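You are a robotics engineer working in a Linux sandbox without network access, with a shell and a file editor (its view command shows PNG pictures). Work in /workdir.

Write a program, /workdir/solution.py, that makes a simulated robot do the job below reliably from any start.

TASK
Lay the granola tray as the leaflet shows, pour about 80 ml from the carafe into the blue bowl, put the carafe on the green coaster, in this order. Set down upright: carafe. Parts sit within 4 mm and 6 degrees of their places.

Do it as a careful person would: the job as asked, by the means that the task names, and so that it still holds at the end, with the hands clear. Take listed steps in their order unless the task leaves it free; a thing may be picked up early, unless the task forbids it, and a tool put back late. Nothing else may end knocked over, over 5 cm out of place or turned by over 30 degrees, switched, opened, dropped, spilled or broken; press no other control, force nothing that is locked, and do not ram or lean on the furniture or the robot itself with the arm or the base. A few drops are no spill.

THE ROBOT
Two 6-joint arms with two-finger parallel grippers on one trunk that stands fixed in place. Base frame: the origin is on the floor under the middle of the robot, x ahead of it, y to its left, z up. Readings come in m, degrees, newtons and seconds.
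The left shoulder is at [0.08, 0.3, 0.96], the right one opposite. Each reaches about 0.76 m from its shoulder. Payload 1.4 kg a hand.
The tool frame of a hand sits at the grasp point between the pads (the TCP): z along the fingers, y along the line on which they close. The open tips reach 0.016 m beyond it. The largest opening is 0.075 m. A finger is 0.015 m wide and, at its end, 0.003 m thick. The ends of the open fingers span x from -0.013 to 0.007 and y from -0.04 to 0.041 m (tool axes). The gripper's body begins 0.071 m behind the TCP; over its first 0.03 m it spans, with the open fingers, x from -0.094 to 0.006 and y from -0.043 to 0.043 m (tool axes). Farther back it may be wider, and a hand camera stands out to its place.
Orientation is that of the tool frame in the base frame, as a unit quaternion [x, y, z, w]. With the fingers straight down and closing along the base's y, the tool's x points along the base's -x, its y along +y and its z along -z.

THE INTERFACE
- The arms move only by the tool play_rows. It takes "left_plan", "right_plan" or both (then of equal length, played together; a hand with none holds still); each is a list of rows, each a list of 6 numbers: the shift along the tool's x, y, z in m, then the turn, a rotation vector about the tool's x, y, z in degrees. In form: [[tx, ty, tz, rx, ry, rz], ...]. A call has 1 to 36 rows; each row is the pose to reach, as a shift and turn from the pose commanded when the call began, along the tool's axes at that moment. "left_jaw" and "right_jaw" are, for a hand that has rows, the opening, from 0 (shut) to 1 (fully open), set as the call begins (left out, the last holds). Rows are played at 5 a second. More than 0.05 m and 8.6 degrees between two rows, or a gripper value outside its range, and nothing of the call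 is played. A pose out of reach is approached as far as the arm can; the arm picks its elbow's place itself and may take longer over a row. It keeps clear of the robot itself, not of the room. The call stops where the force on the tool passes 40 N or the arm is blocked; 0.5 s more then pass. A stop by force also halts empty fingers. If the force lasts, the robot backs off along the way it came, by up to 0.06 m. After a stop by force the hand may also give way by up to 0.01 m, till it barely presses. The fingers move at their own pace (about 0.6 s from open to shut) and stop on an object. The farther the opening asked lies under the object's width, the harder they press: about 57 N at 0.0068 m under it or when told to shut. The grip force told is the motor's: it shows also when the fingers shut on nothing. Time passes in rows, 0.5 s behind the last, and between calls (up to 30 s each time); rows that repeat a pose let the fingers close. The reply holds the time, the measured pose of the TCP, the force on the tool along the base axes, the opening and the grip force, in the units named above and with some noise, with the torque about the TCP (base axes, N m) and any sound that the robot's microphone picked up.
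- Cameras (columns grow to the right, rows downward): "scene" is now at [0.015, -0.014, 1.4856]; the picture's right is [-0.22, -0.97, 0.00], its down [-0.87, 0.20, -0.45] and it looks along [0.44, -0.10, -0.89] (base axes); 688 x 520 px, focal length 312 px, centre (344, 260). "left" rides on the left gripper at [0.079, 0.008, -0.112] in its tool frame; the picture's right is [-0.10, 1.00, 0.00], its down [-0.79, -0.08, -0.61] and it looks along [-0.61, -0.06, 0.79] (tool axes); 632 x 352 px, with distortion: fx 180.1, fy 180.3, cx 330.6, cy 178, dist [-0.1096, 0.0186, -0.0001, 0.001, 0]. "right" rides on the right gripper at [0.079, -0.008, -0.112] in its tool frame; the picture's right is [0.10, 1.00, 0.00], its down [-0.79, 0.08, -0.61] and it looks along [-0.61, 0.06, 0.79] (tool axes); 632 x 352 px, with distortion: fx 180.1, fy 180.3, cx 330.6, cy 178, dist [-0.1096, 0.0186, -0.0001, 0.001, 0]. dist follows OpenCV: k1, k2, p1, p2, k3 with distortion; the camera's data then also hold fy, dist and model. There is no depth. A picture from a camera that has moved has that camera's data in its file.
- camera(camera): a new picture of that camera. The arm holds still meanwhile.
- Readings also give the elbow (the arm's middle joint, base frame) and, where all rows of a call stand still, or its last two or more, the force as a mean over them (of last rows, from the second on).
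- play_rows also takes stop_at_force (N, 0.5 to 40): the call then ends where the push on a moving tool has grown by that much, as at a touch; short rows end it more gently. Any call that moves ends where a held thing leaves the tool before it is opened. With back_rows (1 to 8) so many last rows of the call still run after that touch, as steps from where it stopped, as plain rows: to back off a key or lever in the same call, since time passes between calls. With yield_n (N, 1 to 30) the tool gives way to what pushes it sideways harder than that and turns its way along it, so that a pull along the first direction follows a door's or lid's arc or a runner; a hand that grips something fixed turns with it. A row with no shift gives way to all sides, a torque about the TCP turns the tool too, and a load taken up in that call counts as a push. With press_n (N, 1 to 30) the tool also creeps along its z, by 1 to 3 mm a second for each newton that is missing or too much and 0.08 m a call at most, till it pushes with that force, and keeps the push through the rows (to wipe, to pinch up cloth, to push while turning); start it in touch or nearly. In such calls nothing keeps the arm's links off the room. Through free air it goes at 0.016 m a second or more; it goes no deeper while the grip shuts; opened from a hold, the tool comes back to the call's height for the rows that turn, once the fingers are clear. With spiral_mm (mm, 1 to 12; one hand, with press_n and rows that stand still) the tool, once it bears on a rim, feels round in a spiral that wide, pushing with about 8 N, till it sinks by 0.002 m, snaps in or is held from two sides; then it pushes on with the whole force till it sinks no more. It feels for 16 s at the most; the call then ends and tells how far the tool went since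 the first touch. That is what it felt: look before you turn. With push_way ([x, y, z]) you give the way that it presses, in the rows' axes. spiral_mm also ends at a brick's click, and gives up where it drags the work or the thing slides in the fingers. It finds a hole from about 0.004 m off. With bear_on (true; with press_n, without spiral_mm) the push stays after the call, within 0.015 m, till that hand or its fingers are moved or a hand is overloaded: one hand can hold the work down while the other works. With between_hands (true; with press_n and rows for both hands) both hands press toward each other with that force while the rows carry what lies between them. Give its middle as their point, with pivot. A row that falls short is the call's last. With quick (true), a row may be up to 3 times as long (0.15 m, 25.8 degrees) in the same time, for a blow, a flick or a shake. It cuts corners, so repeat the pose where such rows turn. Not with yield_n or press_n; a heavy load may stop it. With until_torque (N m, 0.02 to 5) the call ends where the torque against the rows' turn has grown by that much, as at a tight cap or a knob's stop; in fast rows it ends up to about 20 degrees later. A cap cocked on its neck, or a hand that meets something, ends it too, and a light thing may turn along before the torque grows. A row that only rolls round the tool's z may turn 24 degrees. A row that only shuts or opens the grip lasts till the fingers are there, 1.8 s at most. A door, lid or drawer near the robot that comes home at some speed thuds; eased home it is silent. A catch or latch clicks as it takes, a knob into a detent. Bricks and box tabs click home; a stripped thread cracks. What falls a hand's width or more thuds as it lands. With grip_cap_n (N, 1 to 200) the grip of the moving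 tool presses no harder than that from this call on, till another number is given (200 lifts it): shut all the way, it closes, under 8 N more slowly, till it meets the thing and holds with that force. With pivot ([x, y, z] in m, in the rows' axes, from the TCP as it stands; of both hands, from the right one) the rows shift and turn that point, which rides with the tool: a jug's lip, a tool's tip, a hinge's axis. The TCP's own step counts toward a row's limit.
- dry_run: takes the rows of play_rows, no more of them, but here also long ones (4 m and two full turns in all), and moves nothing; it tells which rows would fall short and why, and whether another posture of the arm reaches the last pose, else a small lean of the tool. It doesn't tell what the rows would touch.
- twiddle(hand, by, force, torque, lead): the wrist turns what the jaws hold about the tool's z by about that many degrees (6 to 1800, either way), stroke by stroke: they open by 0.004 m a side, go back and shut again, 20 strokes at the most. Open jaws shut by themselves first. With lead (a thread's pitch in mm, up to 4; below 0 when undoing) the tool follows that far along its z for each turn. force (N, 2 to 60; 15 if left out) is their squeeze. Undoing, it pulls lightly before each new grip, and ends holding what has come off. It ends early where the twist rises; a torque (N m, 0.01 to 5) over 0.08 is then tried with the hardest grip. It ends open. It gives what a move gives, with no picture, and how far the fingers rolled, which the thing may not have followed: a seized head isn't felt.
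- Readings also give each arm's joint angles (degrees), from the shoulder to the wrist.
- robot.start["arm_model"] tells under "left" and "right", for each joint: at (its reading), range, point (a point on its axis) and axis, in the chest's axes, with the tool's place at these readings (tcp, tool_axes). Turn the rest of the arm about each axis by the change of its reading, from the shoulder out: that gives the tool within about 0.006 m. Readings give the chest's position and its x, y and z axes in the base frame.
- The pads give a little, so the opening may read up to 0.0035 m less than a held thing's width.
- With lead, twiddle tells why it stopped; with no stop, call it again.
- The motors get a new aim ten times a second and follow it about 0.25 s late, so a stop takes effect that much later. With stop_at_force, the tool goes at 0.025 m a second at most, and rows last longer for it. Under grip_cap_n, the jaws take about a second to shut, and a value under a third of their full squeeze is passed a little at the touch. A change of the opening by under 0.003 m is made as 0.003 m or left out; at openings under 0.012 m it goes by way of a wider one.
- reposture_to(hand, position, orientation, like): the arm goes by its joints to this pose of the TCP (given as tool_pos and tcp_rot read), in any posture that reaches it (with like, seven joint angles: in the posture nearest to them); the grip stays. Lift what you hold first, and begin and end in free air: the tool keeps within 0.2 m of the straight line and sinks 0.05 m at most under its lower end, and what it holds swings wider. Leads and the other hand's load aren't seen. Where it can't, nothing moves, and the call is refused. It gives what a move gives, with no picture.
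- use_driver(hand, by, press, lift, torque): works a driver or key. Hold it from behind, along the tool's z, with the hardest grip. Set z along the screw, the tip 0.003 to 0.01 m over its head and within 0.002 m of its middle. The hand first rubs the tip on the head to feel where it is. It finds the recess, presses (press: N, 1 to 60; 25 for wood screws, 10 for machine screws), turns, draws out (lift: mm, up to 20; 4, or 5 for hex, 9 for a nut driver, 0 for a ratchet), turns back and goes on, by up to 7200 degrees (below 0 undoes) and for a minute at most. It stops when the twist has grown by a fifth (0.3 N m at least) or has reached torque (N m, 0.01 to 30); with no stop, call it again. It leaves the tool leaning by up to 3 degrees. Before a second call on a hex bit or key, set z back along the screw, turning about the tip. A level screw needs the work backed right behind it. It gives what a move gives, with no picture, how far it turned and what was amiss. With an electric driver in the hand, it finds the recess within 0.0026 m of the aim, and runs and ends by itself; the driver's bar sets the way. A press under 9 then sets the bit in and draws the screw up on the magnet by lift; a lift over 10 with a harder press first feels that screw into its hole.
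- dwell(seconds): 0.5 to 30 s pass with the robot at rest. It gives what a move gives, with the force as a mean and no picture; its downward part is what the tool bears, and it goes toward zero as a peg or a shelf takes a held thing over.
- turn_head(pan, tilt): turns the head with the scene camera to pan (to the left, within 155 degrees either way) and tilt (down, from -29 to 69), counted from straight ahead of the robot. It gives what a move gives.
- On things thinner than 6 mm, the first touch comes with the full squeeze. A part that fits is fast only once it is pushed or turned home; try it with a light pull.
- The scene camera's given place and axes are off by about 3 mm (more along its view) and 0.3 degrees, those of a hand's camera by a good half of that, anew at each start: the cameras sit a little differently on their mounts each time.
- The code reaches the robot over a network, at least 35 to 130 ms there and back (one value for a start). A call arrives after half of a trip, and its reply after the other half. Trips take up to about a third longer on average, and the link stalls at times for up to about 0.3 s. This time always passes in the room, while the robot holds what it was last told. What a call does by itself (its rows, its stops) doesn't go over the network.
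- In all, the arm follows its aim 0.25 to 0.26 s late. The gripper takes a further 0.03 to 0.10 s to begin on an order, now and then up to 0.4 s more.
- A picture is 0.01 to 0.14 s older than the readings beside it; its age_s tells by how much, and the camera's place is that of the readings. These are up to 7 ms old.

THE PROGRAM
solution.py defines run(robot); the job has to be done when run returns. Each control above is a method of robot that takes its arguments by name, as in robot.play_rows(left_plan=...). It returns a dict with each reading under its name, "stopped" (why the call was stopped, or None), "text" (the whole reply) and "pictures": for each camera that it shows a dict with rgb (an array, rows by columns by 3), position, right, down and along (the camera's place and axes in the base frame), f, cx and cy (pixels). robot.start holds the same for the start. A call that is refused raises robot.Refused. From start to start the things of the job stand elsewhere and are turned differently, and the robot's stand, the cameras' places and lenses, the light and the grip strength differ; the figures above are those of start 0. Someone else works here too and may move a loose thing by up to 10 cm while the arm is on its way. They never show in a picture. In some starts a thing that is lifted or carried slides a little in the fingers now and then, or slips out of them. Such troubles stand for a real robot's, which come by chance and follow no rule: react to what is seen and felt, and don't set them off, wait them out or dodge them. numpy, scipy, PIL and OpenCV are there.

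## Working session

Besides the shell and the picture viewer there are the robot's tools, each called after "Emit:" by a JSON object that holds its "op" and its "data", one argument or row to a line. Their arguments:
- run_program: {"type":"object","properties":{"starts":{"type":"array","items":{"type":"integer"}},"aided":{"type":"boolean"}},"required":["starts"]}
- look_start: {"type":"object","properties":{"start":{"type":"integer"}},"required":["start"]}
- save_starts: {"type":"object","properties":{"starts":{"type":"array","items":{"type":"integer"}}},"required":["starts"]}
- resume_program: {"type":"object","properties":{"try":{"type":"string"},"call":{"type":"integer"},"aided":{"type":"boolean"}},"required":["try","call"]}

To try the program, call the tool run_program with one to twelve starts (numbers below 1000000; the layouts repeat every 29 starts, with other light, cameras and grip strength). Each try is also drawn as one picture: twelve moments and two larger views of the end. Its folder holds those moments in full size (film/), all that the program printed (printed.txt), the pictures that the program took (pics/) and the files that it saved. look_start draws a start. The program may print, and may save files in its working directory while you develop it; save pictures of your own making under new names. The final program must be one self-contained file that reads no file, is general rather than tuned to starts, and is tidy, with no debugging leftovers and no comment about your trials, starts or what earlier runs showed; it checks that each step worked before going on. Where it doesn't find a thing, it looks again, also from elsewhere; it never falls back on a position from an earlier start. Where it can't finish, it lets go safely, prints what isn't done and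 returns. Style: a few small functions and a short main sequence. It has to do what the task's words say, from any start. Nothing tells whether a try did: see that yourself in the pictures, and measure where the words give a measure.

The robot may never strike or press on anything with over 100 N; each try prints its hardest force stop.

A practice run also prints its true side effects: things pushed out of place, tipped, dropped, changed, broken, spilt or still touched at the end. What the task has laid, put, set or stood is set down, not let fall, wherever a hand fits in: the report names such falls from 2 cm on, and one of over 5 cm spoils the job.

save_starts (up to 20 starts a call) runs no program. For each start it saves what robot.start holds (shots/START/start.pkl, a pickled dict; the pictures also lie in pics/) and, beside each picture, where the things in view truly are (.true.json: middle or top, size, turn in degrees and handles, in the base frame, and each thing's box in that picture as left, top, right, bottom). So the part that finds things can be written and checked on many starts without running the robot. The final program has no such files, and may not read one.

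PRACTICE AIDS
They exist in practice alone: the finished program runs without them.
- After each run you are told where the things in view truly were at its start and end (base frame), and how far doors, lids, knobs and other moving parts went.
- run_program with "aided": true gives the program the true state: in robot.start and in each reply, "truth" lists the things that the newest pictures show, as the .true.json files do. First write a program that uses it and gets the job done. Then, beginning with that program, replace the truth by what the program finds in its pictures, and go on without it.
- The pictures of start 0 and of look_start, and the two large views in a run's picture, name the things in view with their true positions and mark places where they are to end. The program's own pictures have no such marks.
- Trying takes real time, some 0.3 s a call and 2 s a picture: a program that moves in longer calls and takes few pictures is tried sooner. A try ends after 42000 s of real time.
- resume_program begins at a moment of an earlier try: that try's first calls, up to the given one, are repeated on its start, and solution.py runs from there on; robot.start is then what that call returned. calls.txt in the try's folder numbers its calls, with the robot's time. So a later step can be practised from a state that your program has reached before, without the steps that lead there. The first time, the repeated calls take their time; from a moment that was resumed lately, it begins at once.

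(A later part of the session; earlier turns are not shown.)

```bash
cd /workdir/dev; cat parts/40_arm.py parts/50_plan.py
```

```text
# ---------------------------------------------------------------- moving

FLEX = spread(1.5, 1.5, 0.35, 0.35)     # the part of an arm's error that changes with its posture


def gap(start, end):
    """Shift and turn from one pose to another, along the base's axes."""
    return np.r_[end[:3, 3] - start[:3, 3], as_twist(end @ inv(start))[3:]]


def strides(start, end, length, turn):
    """How many steps of this length and turn lie between two poses."""
    way = gap(start, end)
    return max(norm(way[:3]) / length, norm(way[3:]) / turn)


class Arm:
    """Moves to true poses: it makes up for the errors of the readings and for the joints' friction."""

    def __init__(self, robot, belief, side, pair):
        self.robot, self.belief, self.side, self.pair = robot, belief, side, pair
        self.base = np.add(robot.start["arm_model"][side]["point"][0][:2] + [0], robot.start["chest position"])
        self.zero = belief.add(rad([1.5, 1.5, 1.5, 3, 3, 3]))
        self.stand = belief.add(spread(8, 8, 0.7, 0))
        self.flex = belief.add(FLEX)
        self.mount_error = belief.add(spread(1.2, 2, 0.15, 0.15))
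        self.joints, self.lash = np.zeros(6), np.zeros(6)
        self.load = np.zeros(4)     # the middle of what is held, in the tool frame, times its weight
        self.start_from(robot.start)
        self.mount = inv(self.command) @ camera_pose(robot.start["pictures"][side])
        self.parking = rad([70 * np.sign(self.base[Y]), 0, 95, 70, 0, 0])
        self.calibrated = False

    def read(self, reply):
        self.opening = reply[self.side + "_opening"]
        return pose(Rotation.from_quat(reply[self.side + "_tcp_rot"]), reply[self.side + "_tool_pos"])

    def note(self, reply):
        joints = inverse(self.base, self.read(reply))
        lead = self.aim - joints
        self.lash = np.where(np.abs(lead) > 0.4 * FRICTION_LAG, np.sign(lead) * BACKLASH, self.lash)
        self.belief.forget(self.flex, FLEX, keep=0.995 * np.exp(-norm(joints - self.lash - self.joints) / 1.2))
        self.joints = joints - self.lash

    def start_from(self, reply):
        """At the start and after a stop, the robot takes the measured pose for the command."""
        self.command = self.read(reply)
        self.aim = inverse(self.base, self.command)
        self.note(reply)

    def pose(self, state=None, joints=None):
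        state, joints = self.belief.mean if state is None else state, self.joints if joints is None else joints
        shoulder = shift(*self.base) @ as_pose(state[self.stand])
        return shoulder @ forward(np.zeros(3), joints + state[self.zero]) @ as_pose(state[self.flex])

    def joints_for(self, tool):
        state = self.belief.mean
        shoulder = shift(*self.base) @ as_pose(state[self.stand])
        return inverse(np.zeros(3), inv(shoulder) @ tool @ inv(as_pose(state[self.flex]))) - state[self.zero]

    def look(self):
        """A picture from the hand, taken once the arm is at rest."""
        for _ in range(4):
            picture = self.robot.camera(camera=self.side)["pictures"][self.side]
            expected = forward(self.base, self.joints + self.lash) @ self.mount
            if strides(expected, camera_pose(picture), 2 * MM, rad(0.45)) < 1:
                break
            self.note(self.robot.dwell(seconds=0.5))
        return View(picture, self.belief, lambda state: self.pose(state) @ self.mount @ as_pose(state[self.mount_error]),
                    np.r_[self.zero, self.stand, self.flex, self.mount_error],
                    [carry(self.pose(), piece) for piece in gripper(self.opening)[:5]])

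    def sag(self, joints):
        """How far the load bends each joint."""
        energy = (forward(self.base, joints + 1e-4 * np.eye(7, 6)) @ self.load)[:, Z]
        return (energy[:6] - energy[6]) / 1e-4 / STIFFNESS

    def play(self, aims, **options):
        commands = forward(self.base, np.array([aim + self.sag(aim) for aim in aims]))
        rows = [as_twist(inv(self.command) @ command) * np.repeat([1, deg(1)], 3) for command in commands]
        try:
            reply = self.robot.play_rows(**{self.side + "_plan": np.array(rows).tolist()}, **options)
        except self.robot.Refused as refusal:
            raise Trouble(f"a move was refused: {refusal}") from refusal
        self.command, self.aim = commands[-1], aims[-1]
        self.note(reply)
        if reply["stopped"]:
            for arm in self.pair:
                arm.start_from(reply)
            raise Trouble(f"the {self.side} arm was stopped: {reply['stopped']}")
        if "out of reach" in reply["text"] and np.abs(self.aim - self.joints).max() > rad(4):
            with suppress(self.robot.Refused):
                self.robot.reposture_to(hand=self.side, position=reply[self.side + "_tool_pos"],
                                        orientation=reply[self.side + "_tcp_rot"], like=reply[self.side + "_joint angles"])
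            self.start_from(reply)
            raise Trouble(f"the {self.side} arm fell short")

    def jaw(self, opening, **options):
        self.play([self.aim] * 3, **{self.side + "_jaw": min(opening / WIDEST, 1)}, **options)

    def let_loose(self, opening):
        self.load = np.zeros(4)
        self.jaw(opening)

    def send(self, aims):
        """Commands these joint angles one after another, in rows that are short enough."""
        steps = [self.aim]
        for aim in aims:
            rows = strides(*forward(self.base, np.array([steps[-1], aim])), 42 * MM, rad(7.5))
            steps += list(np.linspace(steps[-1], aim, int(rows) + 2)[1:])
        steps = steps[1:] + steps[-1:] * 2
        for first in range(0, len(steps), 36):
            self.play(steps[first:first + 36])

    def follow(self, path):
        """Goes through these joint angles, with each command ahead of its joint by the lag."""
        at, lead, aims = self.joints, np.zeros(6), []
        for joints in path:
            moving = np.abs(joints - at) > rad(0.1)
            at, lead = np.where(moving, joints, at), np.where(moving, np.sign(joints - at) * FRICTION_LAG, lead)
            aims.append(at + lead)
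        self.send(aims)

    def nudge(self, step):
        """A small step. A joint that goes on its way keeps its lag; one that turns back rather falls short."""
        way, lead = np.sign(step), self.aim - self.joints
        lag = np.clip(way * lead, 0.8 * FRICTION_LAG, 1.8 * FRICTION_LAG)
        self.send([self.joints + np.where(way, step + way * lag, 0.5 * lead)])

    def glide(self, *corners, pace=20 * MM):
        """Goes through these joint angles, easing in and out; the pace is the length of a row."""
        if slack(self.base, corners[-1]) < rad(-4):
            raise Trouble(f"the {self.side} arm cannot reach")
        corners = np.clip([self.joints, *corners], LOW - rad(2), HIGH + rad(2))
        tools = forward(self.base, corners)
        way = np.cumsum([0] + [strides(a, b, pace, pace / 0.3) + 1e-6 for a, b in zip(tools, tools[1:])])
        time = np.linspace(0, 1, int(way[-1] + np.sqrt(2 * way[-1])) + 2)[1:]
        stations = way[-1] * time**2 * (3 - 2 * time)
        self.follow(np.column_stack([np.interp(stations, way, angles) for angles in corners.T]))

    def move(self, tool, pace=20 * MM):
        self.glide(self.joints_for(tool), pace=pace)

    def settle(self, target, tolerance, point=np.eye(4)):
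        """Brings a point that rides with the tool to the target, by small steps of as few joints as will do."""
        misses = [np.inf] * 3
        for _ in range(10):
            here = self.pose() @ point
            miss = gap(here, target) / tolerance
            misses.append(norm(miss))
            slopes = np.array([gap(here, moved @ point) / tolerance
                               for moved in self.pose(joints=self.joints + 1e-4 * np.eye(6))]).T / 1e-4
            steps = np.array([chosen * np.linalg.lstsq(slopes * chosen, miss, rcond=1e-3)[0]
                              for chosen in itertools.product((0, 1), repeat=6)])
            scatter = np.hypot((steps != 0) * JOINT_SCATTER, 0.2 * steps) * norm(slopes, axis=0)
            left = norm(miss - steps @ slopes.T, axis=1)**2 + norm(scatter, axis=1)**2
            if norm(miss) < 1 or norm(miss) > 0.9 * misses[-4] or left.min() > 0.8 * norm(miss)**2:
                return
            self.nudge(np.clip(self.joints + steps[left.argmin()], LOW - rad(2), HIGH + rad(2)) - self.joints)


# ---------------------------------------------------------------- planning

ROUND = turns(0, 360, 10)
LIP_RADIUS, LIP_HEIGHT = 19 * MM, 112 * MM


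def hover(tools, share=1.0):
    """Where the hand waits above a grip."""
    return shift(z=share * 50 * MM) @ tools @ shift(z=share * -35 * MM)


def strain(arm, stages, pieces, obstacles):
    """What it costs to pass each row of tool poses: more near the joints' ends and near obstacles."""
    room = slack(arm.base, arm.joints_for(stages)).min(1)
    costs, within = np.full(len(stages), np.inf), room > rad(2)
    gaps = clearance(stages[within, 0], pieces, obstacles)
    costs[within] = 6 * np.exp(-room[within] / rad(6)) + 5 * np.exp(-gaps / (3 * MM))
    return costs


def grip_costs(arm, kind, at, obstacles, taking):
    """For each of a kind's grips, the cost to take or leave it here and the side of a round thing that suits best."""
    opening = kind.opening + 4 * MM if taking else kind.width + kind.parting + MM
    sides = ROUND if kind.headings is None else ROUND[:1]
    tools = (at @ sides[:, None] @ kind.grips).reshape(-1, 4, 4)
    stages = np.stack([tools, hover(tools), shift(z=60 * MM) @ tools], 1)
    costs = strain(arm, stages, gripper(opening), obstacles).reshape(len(sides), -1)
    return costs.min(0) + np.linspace(0, 0.4, len(kind.grips)), sides[costs.argmin(0)]


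def first_leg(arms, kind, places, obstacles):
    """The cheapest way from the first place to the last, by any others.

    Gives its cost and, of its first leg, the arm, the grip and the thing's pose at the end.
    """
    takes = [[grip_costs(arm, kind, place, obstacles, True) for arm in arms] for place in places[:-1]]
    leaves = [[grip_costs(arm, kind, place, obstacles, False) for arm in arms] for place in places[1:]]
    to_take, to_leave = (np.array([[cost for cost, _ in row] for row in rows]) for rows in (takes, leaves))
    legs = to_take[:, None] + to_leave + 2
    rest = np.r_[np.full(len(places) - 2, np.inf), 0]
    for _ in range(2):
        rest[:-1] = (legs[1:].min((2, 3)) + rest).min(1)
    total = legs[0] + rest[:, None, None]
    stop, hand, grip = np.unravel_index(total.argmin(), total.shape)
    taken, left = takes[0][hand][1][grip], leaves[stop][hand][1][grip]
    return total.min(), arms[hand], taken @ kind.grips[grip], places[stop + 1] @ left @ inv(taken)


def cluster_places(arms, tray):
    """The clusters' places, in the order that leaves the fingers most room in the bowl."""
    def cost(order):
        obstacles, total = carry(tray @ BOWL_PLACE, BOWL.solid), 0
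        for place in order:
            total += min(grip_costs(arm, CLUSTER, tray @ place, obstacles, False)[0].min() for arm in arms)
            obstacles = np.r_[obstacles, carry(tray @ place, CLUSTER.solid)]
        return total

    return min(itertools.permutations(CLUSTER_PLACES), key=cost)


def viewpoint(arm, point, stance, obstacles):
    """A tool pose from which the hand's camera sees a point, as near to a stance as the arm can stand.

    A stance is the slope and the turn of the line of sight in degrees, and its length in mm.
    """
    changes = np.array(list(itertools.product(range(-24, 25, 6), range(-45, 46, 15), (-30, 0, 30), (-14, -7, 0))))
    slope, turn, distance, off_fingers = (changes + (*stance, 25)).T
    tools = (shift(*point) @ spin(Z, np.arctan2(*(point - arm.base)[1::-1]) + rad(turn)) @ spin(Y, rad(180 - slope))
             @ shift(z=-distance * MM) @ spin(Y, rad(off_fingers)) @ shift(*-arm.mount[:3, 3]))
    costs = strain(arm, tools[:, None], gripper(WIDEST), obstacles[::3] + (0, 0, 20 * MM))
    if costs.min() == np.inf:
        raise Trouble(f"the {arm.side} hand cannot get there to look")
    return tools[np.argmin(costs + norm(changes / (12, 25, 40, 20), axis=1))]


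def lift_over(tools, pieces, obstacles, margin):
    """How far each tool pose has to rise to clear the obstacles."""
    lift, blocked = np.zeros(len(tools)), np.full(len(tools), True)
    while blocked.any():
        gaps = np.full(len(tools), np.inf)
        gaps[blocked] = clearance((shift(z=lift) @ tools)[blocked], pieces, obstacles)
        blocked = gaps < margin
        lift += 4 * MM * blocked
    return lift


def route(arm, goal, pieces, obstacles, level=None):
    """Joint angles along a low, clear way to a tool pose. A frame that rides with the tool can be kept level."""
    start, end = arm.pose(), arm.joints_for(goal)
    share = np.linspace(0, 1, int(strides(start, goal, 25 * MM, rad(8))) + 3)
    tools = arm.pose(joints=arm.joints + share[:, None] * (end - arm.joints))
    if level is not None:
        tools = np.array([levelled(tool @ level, 0) @ inv(level) for tool in tools])
    line, ways = goal[:3, 3] - start[:3, 3], []
    aside = np.cross(line, (0, 0, 1)) / (norm(line[:2]) + 0.05)
    margin = np.minimum(5 + 60 * np.sin(np.pi * share), 16) * MM
    for bow in (0, 0.06, -0.06, 0.12, -0.12):
        tools[:, :3, 3] = start[:3, 3] + np.outer(share, line) + bow * np.outer(np.sin(np.pi * share), aside)
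        lift = maximum_filter1d(lift_over(tools, pieces, obstacles, margin), 3)
        path = arm.joints_for(shift(z=lift) @ tools)
        ways.append((lift.max() + 0.15 * abs(bow) + max(rad(3) - slack(arm.base, path).min(), 0), [*path, end]))
        if ways[-1][0] < 20 * MM:
            break
    return min(ways, key=lambda way: way[0])[1]


def tipped(bowl, way, side, tilts):
    """Poses of the carafe with its lip over the bowl's middle. It pours toward `way`, over its own `side`."""
    return (shift(*bowl[:3, 3]) @ spin(Z, way) @ shift(z=60 * MM) @ spin(Y, tilts)
            @ shift(-LIP_RADIUS, 0, -LIP_HEIGHT) @ spin(Z, -side))


def pour_plan(arm, grip, bowl, obstacles):
    """The cheapest way to pour with this grip: its cost, the way that the milk runs and the carafe's side."""
    tilts, ways, options = rad([90, 70, 50, 25, 0]), rad(np.arange(0, 360, 10)), []
    rise, pieces = shift(z=np.cos(tilts) * 110 * MM), gripper(CARAFE.width)
    stream = bowl[:3, 3] + MM * np.linspace((0, 0, 60), (15, 0, 10), 8)
    for side in rad(np.arange(-60, 61, 15)):
        dry = clearance(tipped(bowl, 0, side, tilts[:3]) @ grip, pieces, stream).min()
        costs = strain(arm, rise @ tipped(bowl, ways[:, None], side, tilts) @ grip, pieces, obstacles)
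        options.append((costs.min() + 5 * np.exp((8 * MM - dry) / (3 * MM)), ways[costs.argmin()], side))
    return min(options)
```

```bash
cd /workdir/dev; cat parts/60_table.py parts/70_handle.py
```

```text
# ---------------------------------------------------------------- the table

ROUGH, NUDGED, DRAGGED = spread(10, 2, 1, 6), spread(1, 0.2, 0.2, 1), spread(1.5, 0, 0, 0.5)
WIDE_STANCES, STEEP_STANCES = ((36, 0, 360), (48, 35, 310), (40, -35, 320)), ((18, 30, 230), (18, -30, 230))


class Table:
    """The robot, and what it knows of the things before it."""

    def __init__(self, robot):
        self.robot, self.belief, self.arms = robot, Belief(), []
        self.arms += [Arm(robot, self.belief, side, self.arms) for side in ("left", "right")]
        self.head_error = self.belief.add(spread(3, 5, 0.3, 0.3))
        self.things = [Thing(self.belief, kind) for kind in (TRAY, LEAFLET, BOWL, SPOON, POT, CARAFE, *[CLUSTER] * 3)]
        self.tray, self.leaflet, self.bowl, self.spoon, self.pot, self.carafe, *self.clusters = self.things
        self.first_level, self.poured = None, 0

    def others(self, thing=None):
        return [other for other in self.things if other is not thing and other.anchor is not None]

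    def laid(self):
        return [thing for thing in self.things if thing.holder is self.tray]

    def obstacles(self, but=None):
        return np.vstack([np.zeros((0, 3))] + [other.points() for other in self.others(but)])

    def see(self, view, thing):
        """Fits a thing to a picture, as far as the things before it let it show."""
        eye = view.pose()[:3, 3]
        nearer = [other for other in self.others(thing) if other.kind.grips is not None and
                  (thing is self.tray or other.distance(eye) < thing.distance(eye))]
        hidden = view.covered([outline for other in nearer for outline in other.pieces()])
        if thing.kind is CLUSTER and thing.distance(self.bowl.pose()[:3, 3]) < 50 * MM:
            wall = view.covered(self.bowl.pieces()) & ~view.covered([carry(self.bowl.pose(), lathe((57, 48)))])
            hidden = wall | view.covered([other.points() for other in nearer if other is not self.bowl])
        return view.without(hidden).fit(thing)

    def spot(self, view, thing, doubt):
        """Fits a thing where it is believed to be, and failing that with more doubt."""
        seen = self.see(view, thing)
        if seen is False:
            thing.loosen(doubt)
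            seen = self.see(view, thing)
        return seen

    def bearings(self, view, but=None):
        """Fits the tray, and the bowl once it stands on it. Tells whether the tray was seen."""
        seen = self.see(view, self.tray)
        if self.bowl in self.laid() and self.bowl is not but:
            self.see(view, self.bowl)
        return seen

    def head_view(self, pan, tilt):
        for arm in self.arms:
            self.park(arm)
        self.robot.turn_head(pan=pan, tilt=tilt)
        picture = self.robot.camera(camera="scene")["pictures"]["scene"]
        return View(picture, self.belief, lambda state: camera_pose(picture) @ as_pose(state[self.head_error]),
                    self.head_error)

    def hand_view(self, arm, point, stance):
        self.travel(arm, viewpoint(arm, point, stance, self.obstacles()))
        return arm.look()

    def travel(self, arm, tool):
        arm.glide(*route(arm, tool, gripper(arm.opening), self.obstacles()), pace=35 * MM)

    def park(self, arm):
        if norm(arm.joints - arm.parking) > rad(12):
            self.travel(arm, arm.pose(joints=arm.parking))

    def take_turn(self, arm):
        """Gets the other arm out of the way. An arm's first turn begins with some looks at the tray."""
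        for other in self.arms:
            if other is not arm:
                self.park(other)
        if not arm.calibrated:
            views = (self.hand_view(arm, self.tray.pose()[:3, 3], stance) for stance in WIDE_STANCES)
            arm.calibrated = sum(bool(self.see(view, self.tray)) for view in views) > 1
        if not arm.calibrated:
            raise Trouble(f"the {arm.side} hand does not see the tray")


def seek(table, view, cast, thing, known):
    """Searches a picture for a thing, near its last place if it has one and apart from the known things."""
    kind, loose, new = thing.kind, thing.kind.grips is not None, thing.anchor is None
    spots = area(0.15, 0.95, -0.8, 0.7, START_HEIGHT if loose else TABLE)
    near = {"cluster": table.bowl, "pot": table.spoon, "carafe": table.pot}.get(kind.name) if new else thing
    away = norm(spots - near.pose()[:3, 3], axis=2) if near in table.others() else np.full(spots.shape[:2], 0.2)
    favour = 0.1 * (away < 15 * MM) * (kind is CLUSTER) - (away > 0.3)
    if loose:
        x, y, _ = np.moveaxis(carry(inv(table.leaflet.pose()), spots), -1, 0)
        favour -= (x > -0.02) & (np.abs(y) < 0.3)
        x, y, _ = np.moveaxis(carry(inv(table.tray.pose()), spots), -1, 0)
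        spots[(np.abs(x) < 0.15) & (np.abs(y) < 0.115), Z] = TABLE + FLOOR + 2 * MM
    small = [piece for other in known if other.kind in (SPOON, POT, CLUSTER) for piece in other.pieces()]
    hidden = cv2.dilate(view.covered(small).astype(np.uint8), np.ones((3, 3))) > 0
    score, at = search(view.without(hidden), kind, cast, spots, favour)
    if score < kind.least:
        return False
    untouched = new or thing.origin is None and thing.distance(at[:3, 3]) < 15 * MM
    thing.put(at, spread(12, 0, 0, 4) if not loose else spread(10, 0.7, 0.3, 6) if untouched else ROUGH)
    table.see(view, thing)
    return True


def lookouts(table, needed):
    """Pictures of the table: from the head, and from the hands over the needed thing's last place and all about."""
    def closely():
        arm = min(table.arms, key=lambda arm: needed.distance(arm.base))
        table.take_turn(arm)
        return table.hand_view(arm, needed.pose()[:3, 3], (18, 0, 260))

    if needed.kind is CLUSTER and needed.origin is not None and needed.holder is None:
        yield closely()
    for pan, tilt in ((0, 62), (-20, 54), (20, 54)):
        yield table.head_view(pan, tilt)
    if needed in table.others():
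        yield closely()
    for arm in table.arms if table.tray in table.others() else ():
        table.take_turn(arm)
        for share, turn in itertools.product((1.3, 0.4), (25, -25)):
            yield table.hand_view(arm, np.array([0.52, share * arm.base[Y], TABLE]), (30, turn, 340))


def survey(table, needed):
    """Finds the things that are not laid yet, and looks from elsewhere until it has those of the needed kind."""
    known = table.laid()
    for view in lookouts(table, needed):
        top = view.pixels(area(0.25, 0.75, -0.7, 0.55, TABLE))
        cast = np.median(view.sample(view.tone, top)[view.sample(view.free, top) > 0.99], 0)
        for thing in table.things:
            stayed = thing in table.others() and (thing is table.leaflet or thing is table.tray and table.see(view, thing))
            if thing not in known and (stayed or seek(table, view, cast, thing, known)):
                known.append(thing)
            if thing not in known and thing.kind.grips is None:
                break
        missing = [thing for thing in table.things
                   if thing not in known and (thing.kind in (TRAY, needed.kind) or thing.anchor is None)]
        if not missing:
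            return
    raise Trouble("not found: " + ", ".join(thing.kind.name for thing in missing))


# ---------------------------------------------------------------- handling

def hand_with(arm, thing):
    return gripper(arm.opening) + [carry(thing.within(arm), thing.kind.solid)]


def holds(arm, thing):
    return arm.opening > 1.5 * MM and abs(arm.opening - thing.kind.width) < 7 * MM


def bear(arm, thing, less=0.0):
    """Makes up for the thing's weight from the next move on."""
    arm.load = (thing.kind.weight - less) * thing.within(arm) @ np.r_[thing.kind.solid.mean(0), 1]


def check_hold(table, arm, thing):
    """Looks how the thing lies in the fingers, and gives the picture."""
    view = arm.look()
    thing.loosen(spread(*thing.kind.play))
    if table.spot(view, thing, spread(5, 8, 10, 10)) is False or not holds(arm, thing):
        raise Trouble(f"the {thing.kind.name} is no longer seen in the fingers")
    return view


def pick(table, arm, thing, grip):
    kind = thing.kind
    table.take_turn(arm)
    arm.jaw(kind.opening + 10 * MM)
    table.travel(arm, hover(thing.pose() @ grip))
    for share, opening in ((0.5, kind.opening + 10 * MM), (0, kind.opening)):
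        view = arm.look()
        table.bearings(view, but=thing)
        if table.spot(view, thing, ROUGH * share) is False:
            raise Trouble(f"the {kind.name} is not where it was")
        arm.jaw(opening)
        arm.move(hover(thing.pose() @ grip, share))
        arm.settle(hover(thing.pose() @ grip, share), spread(1.5, 2, 2.5, 2.5))
    table.see(arm.look(), thing)
    arm.settle(thing.pose() @ grip, spread(1.5, 1.2, 2.5, 2.5))
    thing.origin = thing.pose()
    arm.jaw(0, grip_cap_n=kind.squeeze)
    if not holds(arm, thing):
        raise Trouble(f"the fingers missed the {kind.name}")
    thing.loosen(spread(*kind.play) * (1.3, 1.3, 0.2, 1, 1, 1.3))
    table.see(arm.look(), thing)
    thing.put(thing.pose(), spread(*kind.play), arm)
    bear(arm, thing)
    arm.move(shift(z=25 * MM) @ arm.pose(), pace=12 * MM)
    check_hold(table, arm, thing)


def bring(table, arm, thing, at):
    held, pieces = thing.within(arm), hand_with(arm, thing)
    tool = at @ inv(held)
    tool[Z, 3] += lift_over(tool[None], pieces, table.obstacles(thing), 8 * MM)[0]
    arm.glide(*route(arm, tool, pieces, table.obstacles(thing), held), pace=18 * MM)


def release(arm, thing, height, support):
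    thing.put(levelled(thing.pose(), height), spread(2, 0.4, 0.5, 3), support)
    arm.let_loose(arm.opening + thing.kind.parting)
    arm.move(hover(arm.pose(), 0.5), pace=12 * MM)
    arm.move(hover(arm.pose(), 0.5))


def look_over(table, arm, point):
    """Looks down on what is laid, from two sides. What should show there and does not counts as not laid."""
    table.tray.loosen(DRAGGED)
    verdicts = {thing: [] for thing in table.laid()}
    for thing in verdicts:
        thing.loosen(NUDGED)
    for stance in STEEP_STANCES:
        view = table.hand_view(arm, point, stance)
        if not table.spot(view, table.tray, 4 * DRAGGED):
            raise Trouble("the tray is not where it was")
        for thing, seen in verdicts.items():
            seen.append(table.spot(view, thing, 3 * NUDGED) if thing.distance(point) < 0.1 else None)
    for thing, seen in verdicts.items():
        if False in seen and True not in seen:
            print(f"the {thing.kind.name} is not where it was set down")
            thing.put(thing.pose(), ROUGH)


def set_down(table, arm, thing, place):
    """Sets the held thing on a place in the tray's frame, and looks where it has come to stand."""
    target = lambda height: shift(z=height) @ table.tray.pose() @ place
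    bring(table, arm, thing, target(30 * MM))
    if not table.bearings(check_hold(table, arm, thing)):
        raise Trouble("the tray is not where it was")
    for height in (26 * MM, 9 * MM, 1.5 * MM):
        arm.move(target(height) @ inv(thing.within(arm)), pace=10 * MM)
        view = arm.look()
        table.bearings(view)
        thing.loosen(0.3 * spread(*thing.kind.play))
        table.see(view, thing)
        arm.settle(target(height), spread(1, min(height / MM, 3), 2, 1.2 if thing.kind is SPOON else 6), thing.within(arm))
    release(arm, thing, target(0)[Z, 3], table.tray)
    look_over(table, arm, thing.pose()[:3, 3])


def shift_to(table, thing, place):
    """One leg of a thing's way to its place."""
    kind, goal = thing.kind, table.tray.pose() @ place
    cost, arm, grip, target = first_leg(table.arms, kind, [thing.pose(), goal], table.obstacles(thing))
    if cost > 4.5:
        rests = [table.tray.pose() @ rest for rest in kind.rests]
        cost, arm, grip, target = first_leg(table.arms, kind, [thing.pose(), *rests, goal], table.obstacles(thing))
    if cost == np.inf:
        raise Trouble(f"the {kind.name} is out of reach")
    place = inv(table.tray.pose()) @ target
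    pick(table, arm, thing, grip)
    set_down(table, arm, thing, place)


def let_go(table, thing):
    """After a trouble: puts back what a hand still holds, and lifts the open hands."""
    for arm in table.arms:
        if thing.holder is arm:
            if holds(arm, thing):
                bring(table, arm, thing, shift(z=20 * MM) @ thing.origin)
                with suppress(Trouble):
                    arm.move(thing.origin @ inv(thing.within(arm)), pace=8 * MM)
            thing.put(levelled((thing.pose() + thing.origin) / 2, START_HEIGHT), ROUGH)
        if arm.load.any() or arm.opening < thing.kind.opening - 3 * MM:
            arm.let_loose(thing.kind.opening)
        if arm.pose()[Z, 3] < TABLE + 0.12:
            arm.move(hover(arm.pose()), pace=12 * MM)
    if thing in table.others():
        thing.put(thing.pose(), ROUGH)


def persist(table, thing, step, done):
    """Repeats a step with a thing until it is done, each time after a look at the table."""
    for _ in range(9):
        if done():
            return
        try:
            if thing.holder in table.arms:
                let_go(table, thing)
            survey(table, thing)
            step()
        except Trouble as trouble:
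            print(f"{trouble}; looking again")
            with suppress(Trouble):
                let_go(table, thing)
    raise Trouble(f"it did not work with the {thing.kind.name}")


def shifted(table, thing, place):
    """A cluster's place goes half the way that the bowl is off its own."""
    if thing.kind is not CLUSTER:
        return place
    return shift(*gap(BOWL_PLACE, table.bowl.within(table.tray))[:2] / 2) @ place


def in_place(table, thing, place, tolerance):
    """Whether a thing is laid within a tolerance in mm and, unless it is round, about as many degrees."""
    if thing not in table.laid():
        return False
    way = gap(shifted(table, thing, place), thing.within(table.tray))
    return norm(way[:2]) < tolerance * MM and (thing.kind.headings is None or abs(deg(way[5])) < 1.2 * tolerance)


def lay(table, thing, place, tolerance):
    persist(table, thing, lambda: shift_to(table, thing, shifted(table, thing, place)),
            lambda: in_place(table, thing, place, tolerance))
```

```bash
cd /workdir/dev; cat parts/80_pour.py parts/90_main.py; echo ------; cat spy.py build.sh; head -8 full.txt; echo ...; cat an.py lo.py; cat /workdir/solution.py
```

```text
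# ---------------------------------------------------------------- pouring

PORTION, NEAR_ENOUGH, ML_PER_METRE = 80, 8, 1780
# The level of the milk that stays in the carafe, against the tilt that it has had.
LEVELS, TILTS = MM * np.array([10, 14.5, 21.5, 31, 42.5, 54, 64, 71, 79]), rad([94, 90, 86, 82, 78, 74, 70, 66, 60])
HEIGHTS = MM * np.arange(10, 96, 0.5)


def milk_line(view, carafe):
    """For each height in the carafe, how much of an edge runs level round its near side and its far side."""
    at = carafe.pose()
    eye, up = (inv(at) @ view.pose())[:3, 3], at[Z, :3]
    arcs = np.arctan2(eye[Y], eye[X]) + rad(np.linspace((-55, 130), (55, 230), 30).T.ravel())
    radius = np.interp(HEIGHTS, MM * np.array([75, 95]), MM * np.array([24, 18]))[:, None]
    x, y = radius * np.cos(arcs), radius * np.sin(arcs)
    surfaces = np.stack([x, y, HEIGHTS[:, None] - (up[X] * x + up[Y] * y) / up[Z]], -1)
    below, above = (view.sample(view.tone, view.pixels(carry(at @ shift(z=z), surfaces))) for z in (-MM, MM))
    step = uniform_filter1d((above - below).reshape(-1, 2, 30, 3), 11, axis=2) * (1, 2, 2)
    near, far = np.tanh(norm(step, axis=3) / 0.12).mean(2).T
    return near, np.where(HEIGHTS < eye @ up / up[Z] - 8 * MM, far, near)


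def milk_level(lines, low, high):
    """The height between two bounds where the pictures show the surface. Below it the near side is plain."""
    near, far = gaussian_filter1d(np.mean(lines, 0), 1, axis=1)
    clutter = np.r_[np.zeros(8), np.cumsum(np.maximum(near - 0.3, 0))[:-8]] / 20
    scores = (near + far - clutter) * (low < HEIGHTS) * (HEIGHTS < high)
    return HEIGHTS[scores.argmax()]


def tip(table, arm, plan, tilt, speed):
    """Tilts the carafe about its lip, as low over the bowl as it can go; the speed is in degrees a second."""
    carafe, start = table.carafe, slant(table.carafe.pose())
    tilts = np.linspace(start, tilt, int(5 * abs(deg(tilt - start)) / speed) + 2)
    tools = tipped(table.bowl.pose(), *plan, tilts) @ inv(carafe.within(arm))
    lift = lift_over(tools, hand_with(arm, carafe), table.obstacles(carafe), 8 * MM)
    arm.follow(arm.joints_for(shift(z=lift) @ tools))


def look_while_tipped(table, arm, plan, tilt):
    tip(table, arm, plan, rad(tilt), 22)
    view = check_hold(table, arm, table.carafe)
    table.bearings(view)
    return view


def gauge(table, arm, plan, tilts):
    """Looks at the milk from some tilts short of pouring."""
    return [milk_line(look_while_tipped(table, arm, plan, tilt), table.carafe) for tilt in tilts]


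def pour(table, arm):
    """Tilts the carafe as far as leaves the right level in it, reads the level, and tops up if need be."""
    carafe, extra = table.carafe, 0
    _, *plan = pour_plan(arm, inv(carafe.within(arm)), table.bowl.pose(), table.obstacles(carafe))
    lines = [milk_line(arm.look(), carafe)]
    bring(table, arm, carafe, tipped(table.bowl.pose(), *plan, 0))
    level = milk_level(lines + gauge(table, arm, plan, [2]), 0 if table.first_level else 45 * MM, 1)
    table.first_level = table.first_level or level
    goal = table.first_level - PORTION / ML_PER_METRE
    for _ in range(3):
        table.poured = (table.first_level - level) * ML_PER_METRE
        if table.poured > PORTION - NEAR_ENOUGH:
            return
        tilt = min(np.interp(goal + 1.5 * MM, LEVELS, TILTS) + extra, rad(96))
        look_while_tipped(table, arm, plan, 45)
        tip(table, arm, plan, tilt, 8)
        table.robot.dwell(seconds=3)
        table.see(arm.look(), table.tray)
        level = milk_level(gauge(table, arm, plan, [10, 0]), 0, level + 3 * MM)
        extra = tilt - np.interp(level, LEVELS, TILTS)
        print("levels", table.first_level, level, deg(tilt))
    table.poured = (table.first_level - level) * ML_PER_METRE


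def serve(table):
    """Takes the carafe with a grip that suits the bowl and the coaster too, pours, and sets it down."""
    carafe, obstacles, options = table.carafe, table.obstacles(table.carafe), []
    for arm in table.arms:
        takes, sides = grip_costs(arm, CARAFE, carafe.pose(), obstacles, True)
        leaves, ends = grip_costs(arm, CARAFE, table.tray.pose() @ COASTER, obstacles, False)
        pours = [pour_plan(arm, grip, table.bowl.pose(), obstacles)[0] for grip in CARAFE.grips]
        options += zip(takes + pours + leaves, itertools.repeat(arm), CARAFE.grips, sides, ends)
    cost, arm, grip, side, end = min(options, key=lambda option: option[0])
    print("serve", cost, arm.side)
    if cost > 12 and carafe.holder is None:
        return shift_to(table, carafe, CARAFE.rests[0])
    carafe.put(carafe.pose() @ side, ROUGH)
    pick(table, arm, carafe, grip)
    pour(table, arm)
    set_down(table, arm, carafe, COASTER @ end)


# ---------------------------------------------------------------- the job

def lay_tray(table):
    survey(table, table.bowl)
    parts = [(table.bowl, BOWL_PLACE), *zip(table.clusters, cluster_places(table.arms, table.tray.pose())),
             (table.spoon, SPOON_PLACE), (table.pot, POT_PLACE)]
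    for _ in range(2 * len(parts)):
        left = [part for part in parts if not in_place(table, *part, 3)]
        if not left:
            return
        lay(table, *left[0], 2.4)
    raise Trouble("the parts do not stay in their places")


def pour_milk(table):
    persist(table, table.carafe, lambda: serve(table), lambda: table.poured > PORTION - NEAR_ENOUGH)
    print(f"{table.poured:.0f} ml poured")


def leave_carafe(table):
    lay(table, table.carafe, COASTER, 4)


def run(robot):
    table = Table(robot)
    steps = [("lay the tray", lay_tray), ("pour the milk", pour_milk), ("put the carafe on the coaster", leave_carafe)]
    try:
        while steps:
            steps[0][1](table)
            steps.pop(0)
    except Trouble as trouble:
        print(f"Not done: {', '.join(name for name, _ in steps)} ({trouble})")
    for arm in table.arms:
        with suppress(Trouble):
            table.park(arm)
------
"""logging round the program: every call, every fit with the truth beside it"""
import sys,pickle,traceback; sys.path.insert(0,'/workdir/dev')
import numpy as np, sol
from rec import Rec
def snapshot(T,v,th):
    who=T.arms+T.things
    return dict(mean=T.belief.mean.copy(),cov=T.belief.cov.astype(np.float32),arms=[(a.joints.copy(),a.opening) for a in T.arms],
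        things=[(t.anchor,None if t.holder is None else who.index(t.holder)) for t in T.things],i=T.things.index(th))
def freeze(T):
    who=T.arms+T.things
    return dict(mean=T.belief.mean.copy(),cov=T.belief.cov.copy(),arms=[{k:v for k,v in a.__dict__.items() if k not in('robot','belief','pair')} for a in T.arms],
        things=[(t.anchor,None if t.holder is None else who.index(t.holder)) for t in T.things],extra={k:v for k,v in T.__dict__.items() if isinstance(v,(float,int,np.ndarray))})
def thaw(R,run,call):
    """the table as it was at a checkpoint of an earlier run"""
    import glob; d=sorted(glob.glob(f'/workdir/runs/{run}*'))[-1]; start,marks=pickle.load(open(d+'/marks.pkl','rb')); n=marks[call]
    now=R.start; R.start=start; R.log[0]=('start',None,start); T=sol.Table(R); who=T.arms+T.things; T.belief.mean,T.belief.cov=n['mean'],n['cov']
    for a,s in zip(T.arms,n['arms']): a.__dict__.update(s)
    for t,(a,h) in zip(T.things,n['things']): t.anchor,t.holder=a,None if h is None else who[h]
    T.__dict__.update(n.get('extra',{})); R.offset=call; return T
def wrap(robot):
    R=Rec(robot); R.fits=[]; R.events=[]; R.marks={}; R.offset=0
    fit=sol.View.fit
    def spy(v,th,*a,**k):
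        sol.View.debug=None; before=th.pose(); T=R.table; snap=snapshot(T,v,th); ok=fit(v,th,*a,**k)
        R.fits.append(dict(snap=snap,call=max(i for i,x in enumerate(R.log) if x[0]=='camera'),name=th.kind.name,ok=ok,before=before,pose=th.pose(),cam=v.pose(),debug=sol.View.debug,
            held=isinstance(th.holder,sol.Arm),tray=T.tray.pose() if T else None,sd=np.sqrt(np.diag(th.belief.cov)[th.error]),tools=[a.pose() for a in T.arms] if T else None))
        return ok
    sol.View.fit=spy
    init=sol.Table.__init__
    def made(s,*a,**k): init(s,*a,**k); R.table=s
    sol.Table.__init__=made
    def log(name):
        f=getattr(sol,name)
        def g(*a,**k):
            import copy; R.marks[R.offset+len(R.log)-1]=copy.deepcopy(freeze(R.table))
            R.events.append((len(R.log)-1,name,[x.kind.name if isinstance(x,sol.Thing) else x.side if isinstance(x,sol.Arm) else x for x in a if not isinstance(x,sol.Table)]))
            try: return f(*a,**k)
            except sol.Trouble as e: R.events.append((len(R.log)-1,'TROUBLE '+name,str(e))); raise
        setattr(sol,name,g)
    settle=sol.Arm.settle
    def settled(a,target,tol,point=np.eye(4)):
        n=len(R.log); g0=sol.gap(a.pose()@point,target); settle(a,target,tol,point)
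        R.events.append((len(R.log)-1,'settle',dict(n=len(R.log)-n,g0=g0,g1=sol.gap(a.pose()@point,target),tol=tol,side=a.side)))
    sol.Arm.settle=settled
    sol.mark=lambda:print('mark',R.offset+len(R.log)-1)
    for n in ('mark','survey','pick','set_down','release','lay','pour','serve','look_over','let_go'): log(n)
    return R
def go(robot,main):
    R=wrap(robot)
    try: main(R)
    except Exception: e=sys.exc_info(); print('EXC',repr(e[1]),[(f.name,f.lineno) for f in traceback.extract_tb(e[2]) if 'sol' in f.filename][-3:])
    finally:
        for n,k,r in R.log:
            if n not in ('camera','start'): r.pop('pictures',None)
        R.save(); pickle.dump((R.start,R.marks),open('marks.pkl','wb')); pickle.dump((R.fits,R.events),open('fits.pkl','wb'))
#!/bin/bash
cat /workdir/dev/parts/*.py > /workdir/dev/sol.py
import sys; sys.path.insert(0,'/workdir/dev')
import importlib.util
spec=importlib.util.spec_from_file_location('mytrace','/workdir/dev/spy.py'); tr=importlib.util.module_from_spec(spec); spec.loader.exec_module(tr)
from sol import *
S=tr.sol
def run(robot): tr.go(robot,main)
def main(robot): S.run(robot)
...
"""an.py RUN [name] [from to]: list the fits; an.py RUN show call[:name] ...: draw them"""
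import sys,pickle,glob; sys.path.insert(0,'/workdir/dev')
from sol import *
import util as U
np.set_printoptions(precision=1,suppress=True,linewidth=200)
TN={'tray':'bamboo','bowl':'bowl','cluster':'cluster','spoon':'spoon','pot':'syrup','carafe':'carafe'}
KS={K.name:K for K in (TRAY,BOWL,CLUSTER,SPOON,POT,CARAFE,LEAFLET)}
def load(run):
    d=(glob.glob(f'/workdir/runs/{run}') or sorted(glob.glob(f'/workdir/runs/{run}*')))[-1]; L=pickle.load(open(d+'/log.pkl','rb')); F,E=pickle.load(open(d+'/fits.pkl','rb'))
    for f in F:
        while L[f['call']][0]!='camera': f['call']-=1
    return L,F,E
def mid(name,T): return (T@[0,0,{'tray':.01,'bowl':.024,'cluster':.0115,'spoon':.011,'pot':.022,'carafe':.056}[name],1])[:3]
def err(L,f):
    tr=L[f['call']][2].get('truth'); 
    if not tr: return None
    T0=[t for t in tr+L[0][2]['truth'] if 'bamboo' in t['name']][0]; T0=shift(*T0['centre'][:2],.74)@spin(Z,rad(T0['yaw']))
    P=T0@inv(f['tray'])@f['pose'] if f['name']!='tray' else f['pose']; c=mid(f['name'],P); ts=[t for t in tr if TN[f['name']] in t['name'] and 'centre' in t]
    if not ts: return None
    t=min(ts,key=lambda t:norm(c-t['centre'])); return (c-t['centre'])*1e3,(deg(heading(P))-t['yaw']+180)%360-180,deg(slant(P)),t['tilt']
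class Fake:
    def __init__(s,L,c): s.start=L[0][2]; s.r=L[c][2]
    def camera(s,camera): return s.r
    def turn_head(s,**k): pass
    def dwell(s,**k): pass
def restore(L,f):
    T=Table(Fake(L,f['call'])); n=f['snap']; who=T.arms+T.things; side=L[f['call']][1]['camera']
    for a,(q,o) in zip(T.arms,n['arms']): a.joints,a.opening=q,o
    for t,(a,h) in zip(T.things,n['things']): t.anchor,t.holder=a,None if h is None else who[h]
    if side!='scene': a=T.arms[side=='right']; a.note=lambda r:0; a.lash=np.zeros(6)
    T.belief.mean=n['mean'].copy(); v=T.head_view() if side=='scene' else T.arms[side=='right'].look()
    T.belief.mean,T.belief.cov=n['mean'].copy(),n['cov'].astype(float)
    return T,v,T.things[n['i']]
def refit(L,f):
    T,v,th=restore(L,f); View.debug=None; ok=T.see(v,th)
    return dict(f,ok=ok,pose=th.pose(),cam=v.pose(),tray=T.tray.pose(),debug=View.debug)
def picture(L,f,S=2,crop=True):
    p=list(L[f['call']][2]['pictures'].values())[0]; v=View(p,Belief(),lambda s:f['cam'],[]); im=U.big(p,S,0.75); K=KS[f['name']]
    for T,col in ((f['before'],(0,0,255)),(f['pose'],(255,0,0))):
        uv=np.vstack([v.pixels(v.silhouette(carry(T,o.points),f['cam'])[0]) for o in K.outlines]); U.dots(im,uv,S,col,1)
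    d=f['debug']
    if d: r=d['rows']; U.dots(im,r[d['good']>.3,5:7],S,(0,255,255),1); U.dots(im,r[(d['good']<=.3)&(r[:,7]>.3),5:7],S,(255,0,255),1)
    if crop and len(uv):
        c=(uv.min(0)+uv.max(0))/2; h=min(max(np.ptp(uv,axis=0).max()/2+20,40),200)*S
        im=cv2.resize(cv2.getRectSubPix(im,(int(2*h),int(2*h)),tuple((c+.5)*S)),(400,400),interpolation=cv2.INTER_AREA)
    cv2.putText(im,'%d %s %s'%(f['call'],f['name'],f['ok']),(5,20),0,.6,(255,255,255),2); return im
if __name__=='__main__':
    L,F,E=load(sys.argv[1]); a=sys.argv[2:]; again=lambda f:f
    if a and a[0]=='re': a=a[1:]; again=lambda f:refit(L,f)
    if a and a[0] in('show','full'):
        ims=[]; import os; os.system('rm -f /workdir/dev/a.png')
        for x in a[1:]:
            c,_,n=x.partition(':'); fs=[f for f in F if f['call']<=int(c) and (f['name']==n if n else f['name']!='tray')]
            ims+=[picture(L,again(fs[-1]),4,True) if a[0]=='show' else picture(L,again(fs[-1]),2,False)]
        cv2.imwrite('/workdir/dev/a.png',U.mont(ims,min(4,len(ims)) if a[0]=='show' else min(2,len(ims)),1 if a[0]=='show' or len(ims)==1 else .7)); sys.exit()
    names=a[0].split(',') if a else TN; lo,hi=(int(a[1]),int(a[2])) if len(a)>2 else (0,9999); out=[]
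    for f in F:
        if f['name'] in names and lo<=f['call']<=hi:
            f=again(f); d=f['debug']; e=err(L,f)
            out.append((f['call'],'%d %s%s %s %s'%(f['call'],f['name'][:4],'*'*f['held'],'%d/%d'%(d['good'].sum(),len(d['good'])) if d else '-','' if f['ok'] else 'FAIL')+(' %s'%e[0]+(' y%.1f'%e[1] if f['name'] in('tray','spoon') else '')+(' t%.0f/%.0f'%e[2:] if max(e[2:])>1 else '') if e and (f['name']!='tray' or f['call']<8) else '')))
    out+=[(c+.5,'== %s %s'%(n,[x for x in r if isinstance(x,str)] if not isinstance(r,str) else r)) for c,n,r in E if lo<=c<=hi and n not in('lay','settle') and (n[:7]!='TROUBLE' or n[8:] not in('lay',))]
    print(' | '.join(t for _,t in sorted(out,key=lambda x:x[0])).replace('| ==','\n=='))

def settles(E,lo=0,hi=9999):
    for c,n,r in E:
        if n=='settle' and lo<=c<=hi: print(c,r['side'][0],r['n'],np.r_[r['g0'][:3]*1e3,deg(r['g0'][3:])],'->',np.r_[r['g1'][:3]*1e3,deg(r['g1'][3:])])
"""belief errors (tray frame, mm) after each look_over, and how the truth lies"""
from an import *
from score import PL
def tray_true(L,c):
    t=[t for k in range(c+1) for t in L[k][2].get('truth') or [] if 'bamboo' in t['name']][-1]; return shift(*t['centre'][:2],.74)@spin(Z,rad(t['yaw']))
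def errs(L,T,c):
    out=[]; T0=tray_true(L,c); tr=L[c][2]['truth']
    for th in T.laid():
        n=th.kind.name; b=mid(n,th.within(T.tray)); ts=[(inv(T0)@[*t['centre'],1])[:3] for t in tr if TN[n] in t['name'] and 'centre' in t]
        if ts:
            t=min(ts,key=lambda t:norm(t-b))
            if norm(t-b)<.012: out.append((n,(b-t)*1e3))
    return out
def replay(L,F,c):
    """redo a look_over from its first snapshot"""
    fs=[f for f in F if f['call']>c]; calls=sorted({f['call'] for f in fs})[:2]; T=None
    for k in calls:
        f=[f for f in fs if f['call']==k][0]; side=L[k][1]['camera']
        if side=='scene': break
        if T is None: T,v,_=restore(L,f)
        else:
            a=T.arms[side=='right']; T.robot.r=L[k][2]; q=f['snap']['arms'][side=='right'][0]; a.note(forward(a.base,q)); v=a.look()
        T.spot(v,T.tray,4*DRAGGED)
        for th in T.laid():
            if th.kind.name in [g['name'] for g in fs if g['call']==k]: T.spot(v,th,3*NUDGED)
        last=k
    return T,last,v
if __name__=='__main__':
  A={}
  for run in sys.argv[1:]:
    for d in sorted(glob.glob(f'/workdir/runs/{run}*')):
        L,F,E=load(d.split('/')[-1]+'/'); out=[]
        for c,n,r in [e for e in E if e[1]=='look_over'][:9]:
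            T,k,v=replay(L,F,c); e=errs(L,T,k); eye=(inv(T.tray.pose())@v.pose())[:2,3]
            out.append('%d%s '%(k,r[0][0])+' '.join('%s%+.1f%+.1f'%(n[0],*x[:2]) for n,x in e if n in('bowl','cluster')))
            for n,x in e: A.setdefault(n,[]).append(x)
        print(d.split('/')[-1],' | '.join(out))
  for n,x in A.items(): print(n,len(x),np.mean(x,0),np.std(x,0))
import sys; sys.path.insert(0,'/workdir/dev')
import importlib.util
spec=importlib.util.spec_from_file_location('mytrace','/workdir/dev/spy.py'); tr=importlib.util.module_from_spec(spec); spec.loader.exec_module(tr)
from sol import *
S=tr.sol
def run(robot): tr.go(robot,main)
def main(robot):
    T=Table(robot); survey(T,T.bowl); S.shift_to(T,T.bowl,BOWL_PLACE); rng=np.random.default_rng(int(abs(robot.start['right_tool_pos'][1])*1e4))
    B=T.bowl.pose()[:3,3]; arm=T.arms[0]
    for c,a in zip(T.clusters,(rng.uniform(-30,30),rng.uniform(50,110),rng.uniform(130,200))):
        try:
            P=shift(*B)@spin(Z,rad(a))@shift(rng.uniform(.078,.095))
            cost,arm,grip,target=first_leg(T.arms[:1],CLUSTER,[c.pose(),shift(z=.045)@P],T.obstacles(c))
            S.pick(T,arm,c,grip); bring(T,arm,c,target); arm.let_loose(.05); c.put(shift(z=-.045)@target,ROUGH); robot.dwell(seconds=1)
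        except Trouble as e: print(e); S.let_go(T,c)
    T.see(T.head_view(0,62),T.tray); known={}
    def true():
        tr_=robot.log[-1][2]['truth']; t=[t for t in robot.start['truth'] if 'bamboo' in t['name']][0]; G=T.tray.pose()@inv(shift(*t['centre'][:2],.74)@spin(Z,rad(t['yaw'])))
        for t in tr_:
            if 'cluster' in t['name']: known[tuple(np.round(t['centre'][:2],2))]=G@shift(*np.subtract(t['centre'],(0,0,.0115)))
    true()
    for arm in T.arms:
        T.take_turn(arm)
        for st in ((20,0,250),(30,60,250),(30,-60,250)):
            try: T.bearings(T.hand_view(arm,B+(.03,0,0),st)); true()
            except Trouble as e: print(e)
    for c,P in zip(T.clusters,known.values()): c.put(P,ROUGH)
    for c in T.clusters:
        try:
            cost,arm,grip,target=first_leg(T.arms,CLUSTER,[c.pose(),T.tray.pose()@CLUSTER_PLACES[1]],T.obstacles(c)); print('%.1f'%cost,end=' ')
            T.take_turn(arm); arm.jaw(.049); T.travel(arm,hover(c.pose()@grip)); T.bearings(arm.look()); arm.move(hover(c.pose()@grip,.6)); T.bearings(arm.look()); arm.move(hover(c.pose()@grip))
        except Trouble as e: print(e)
```

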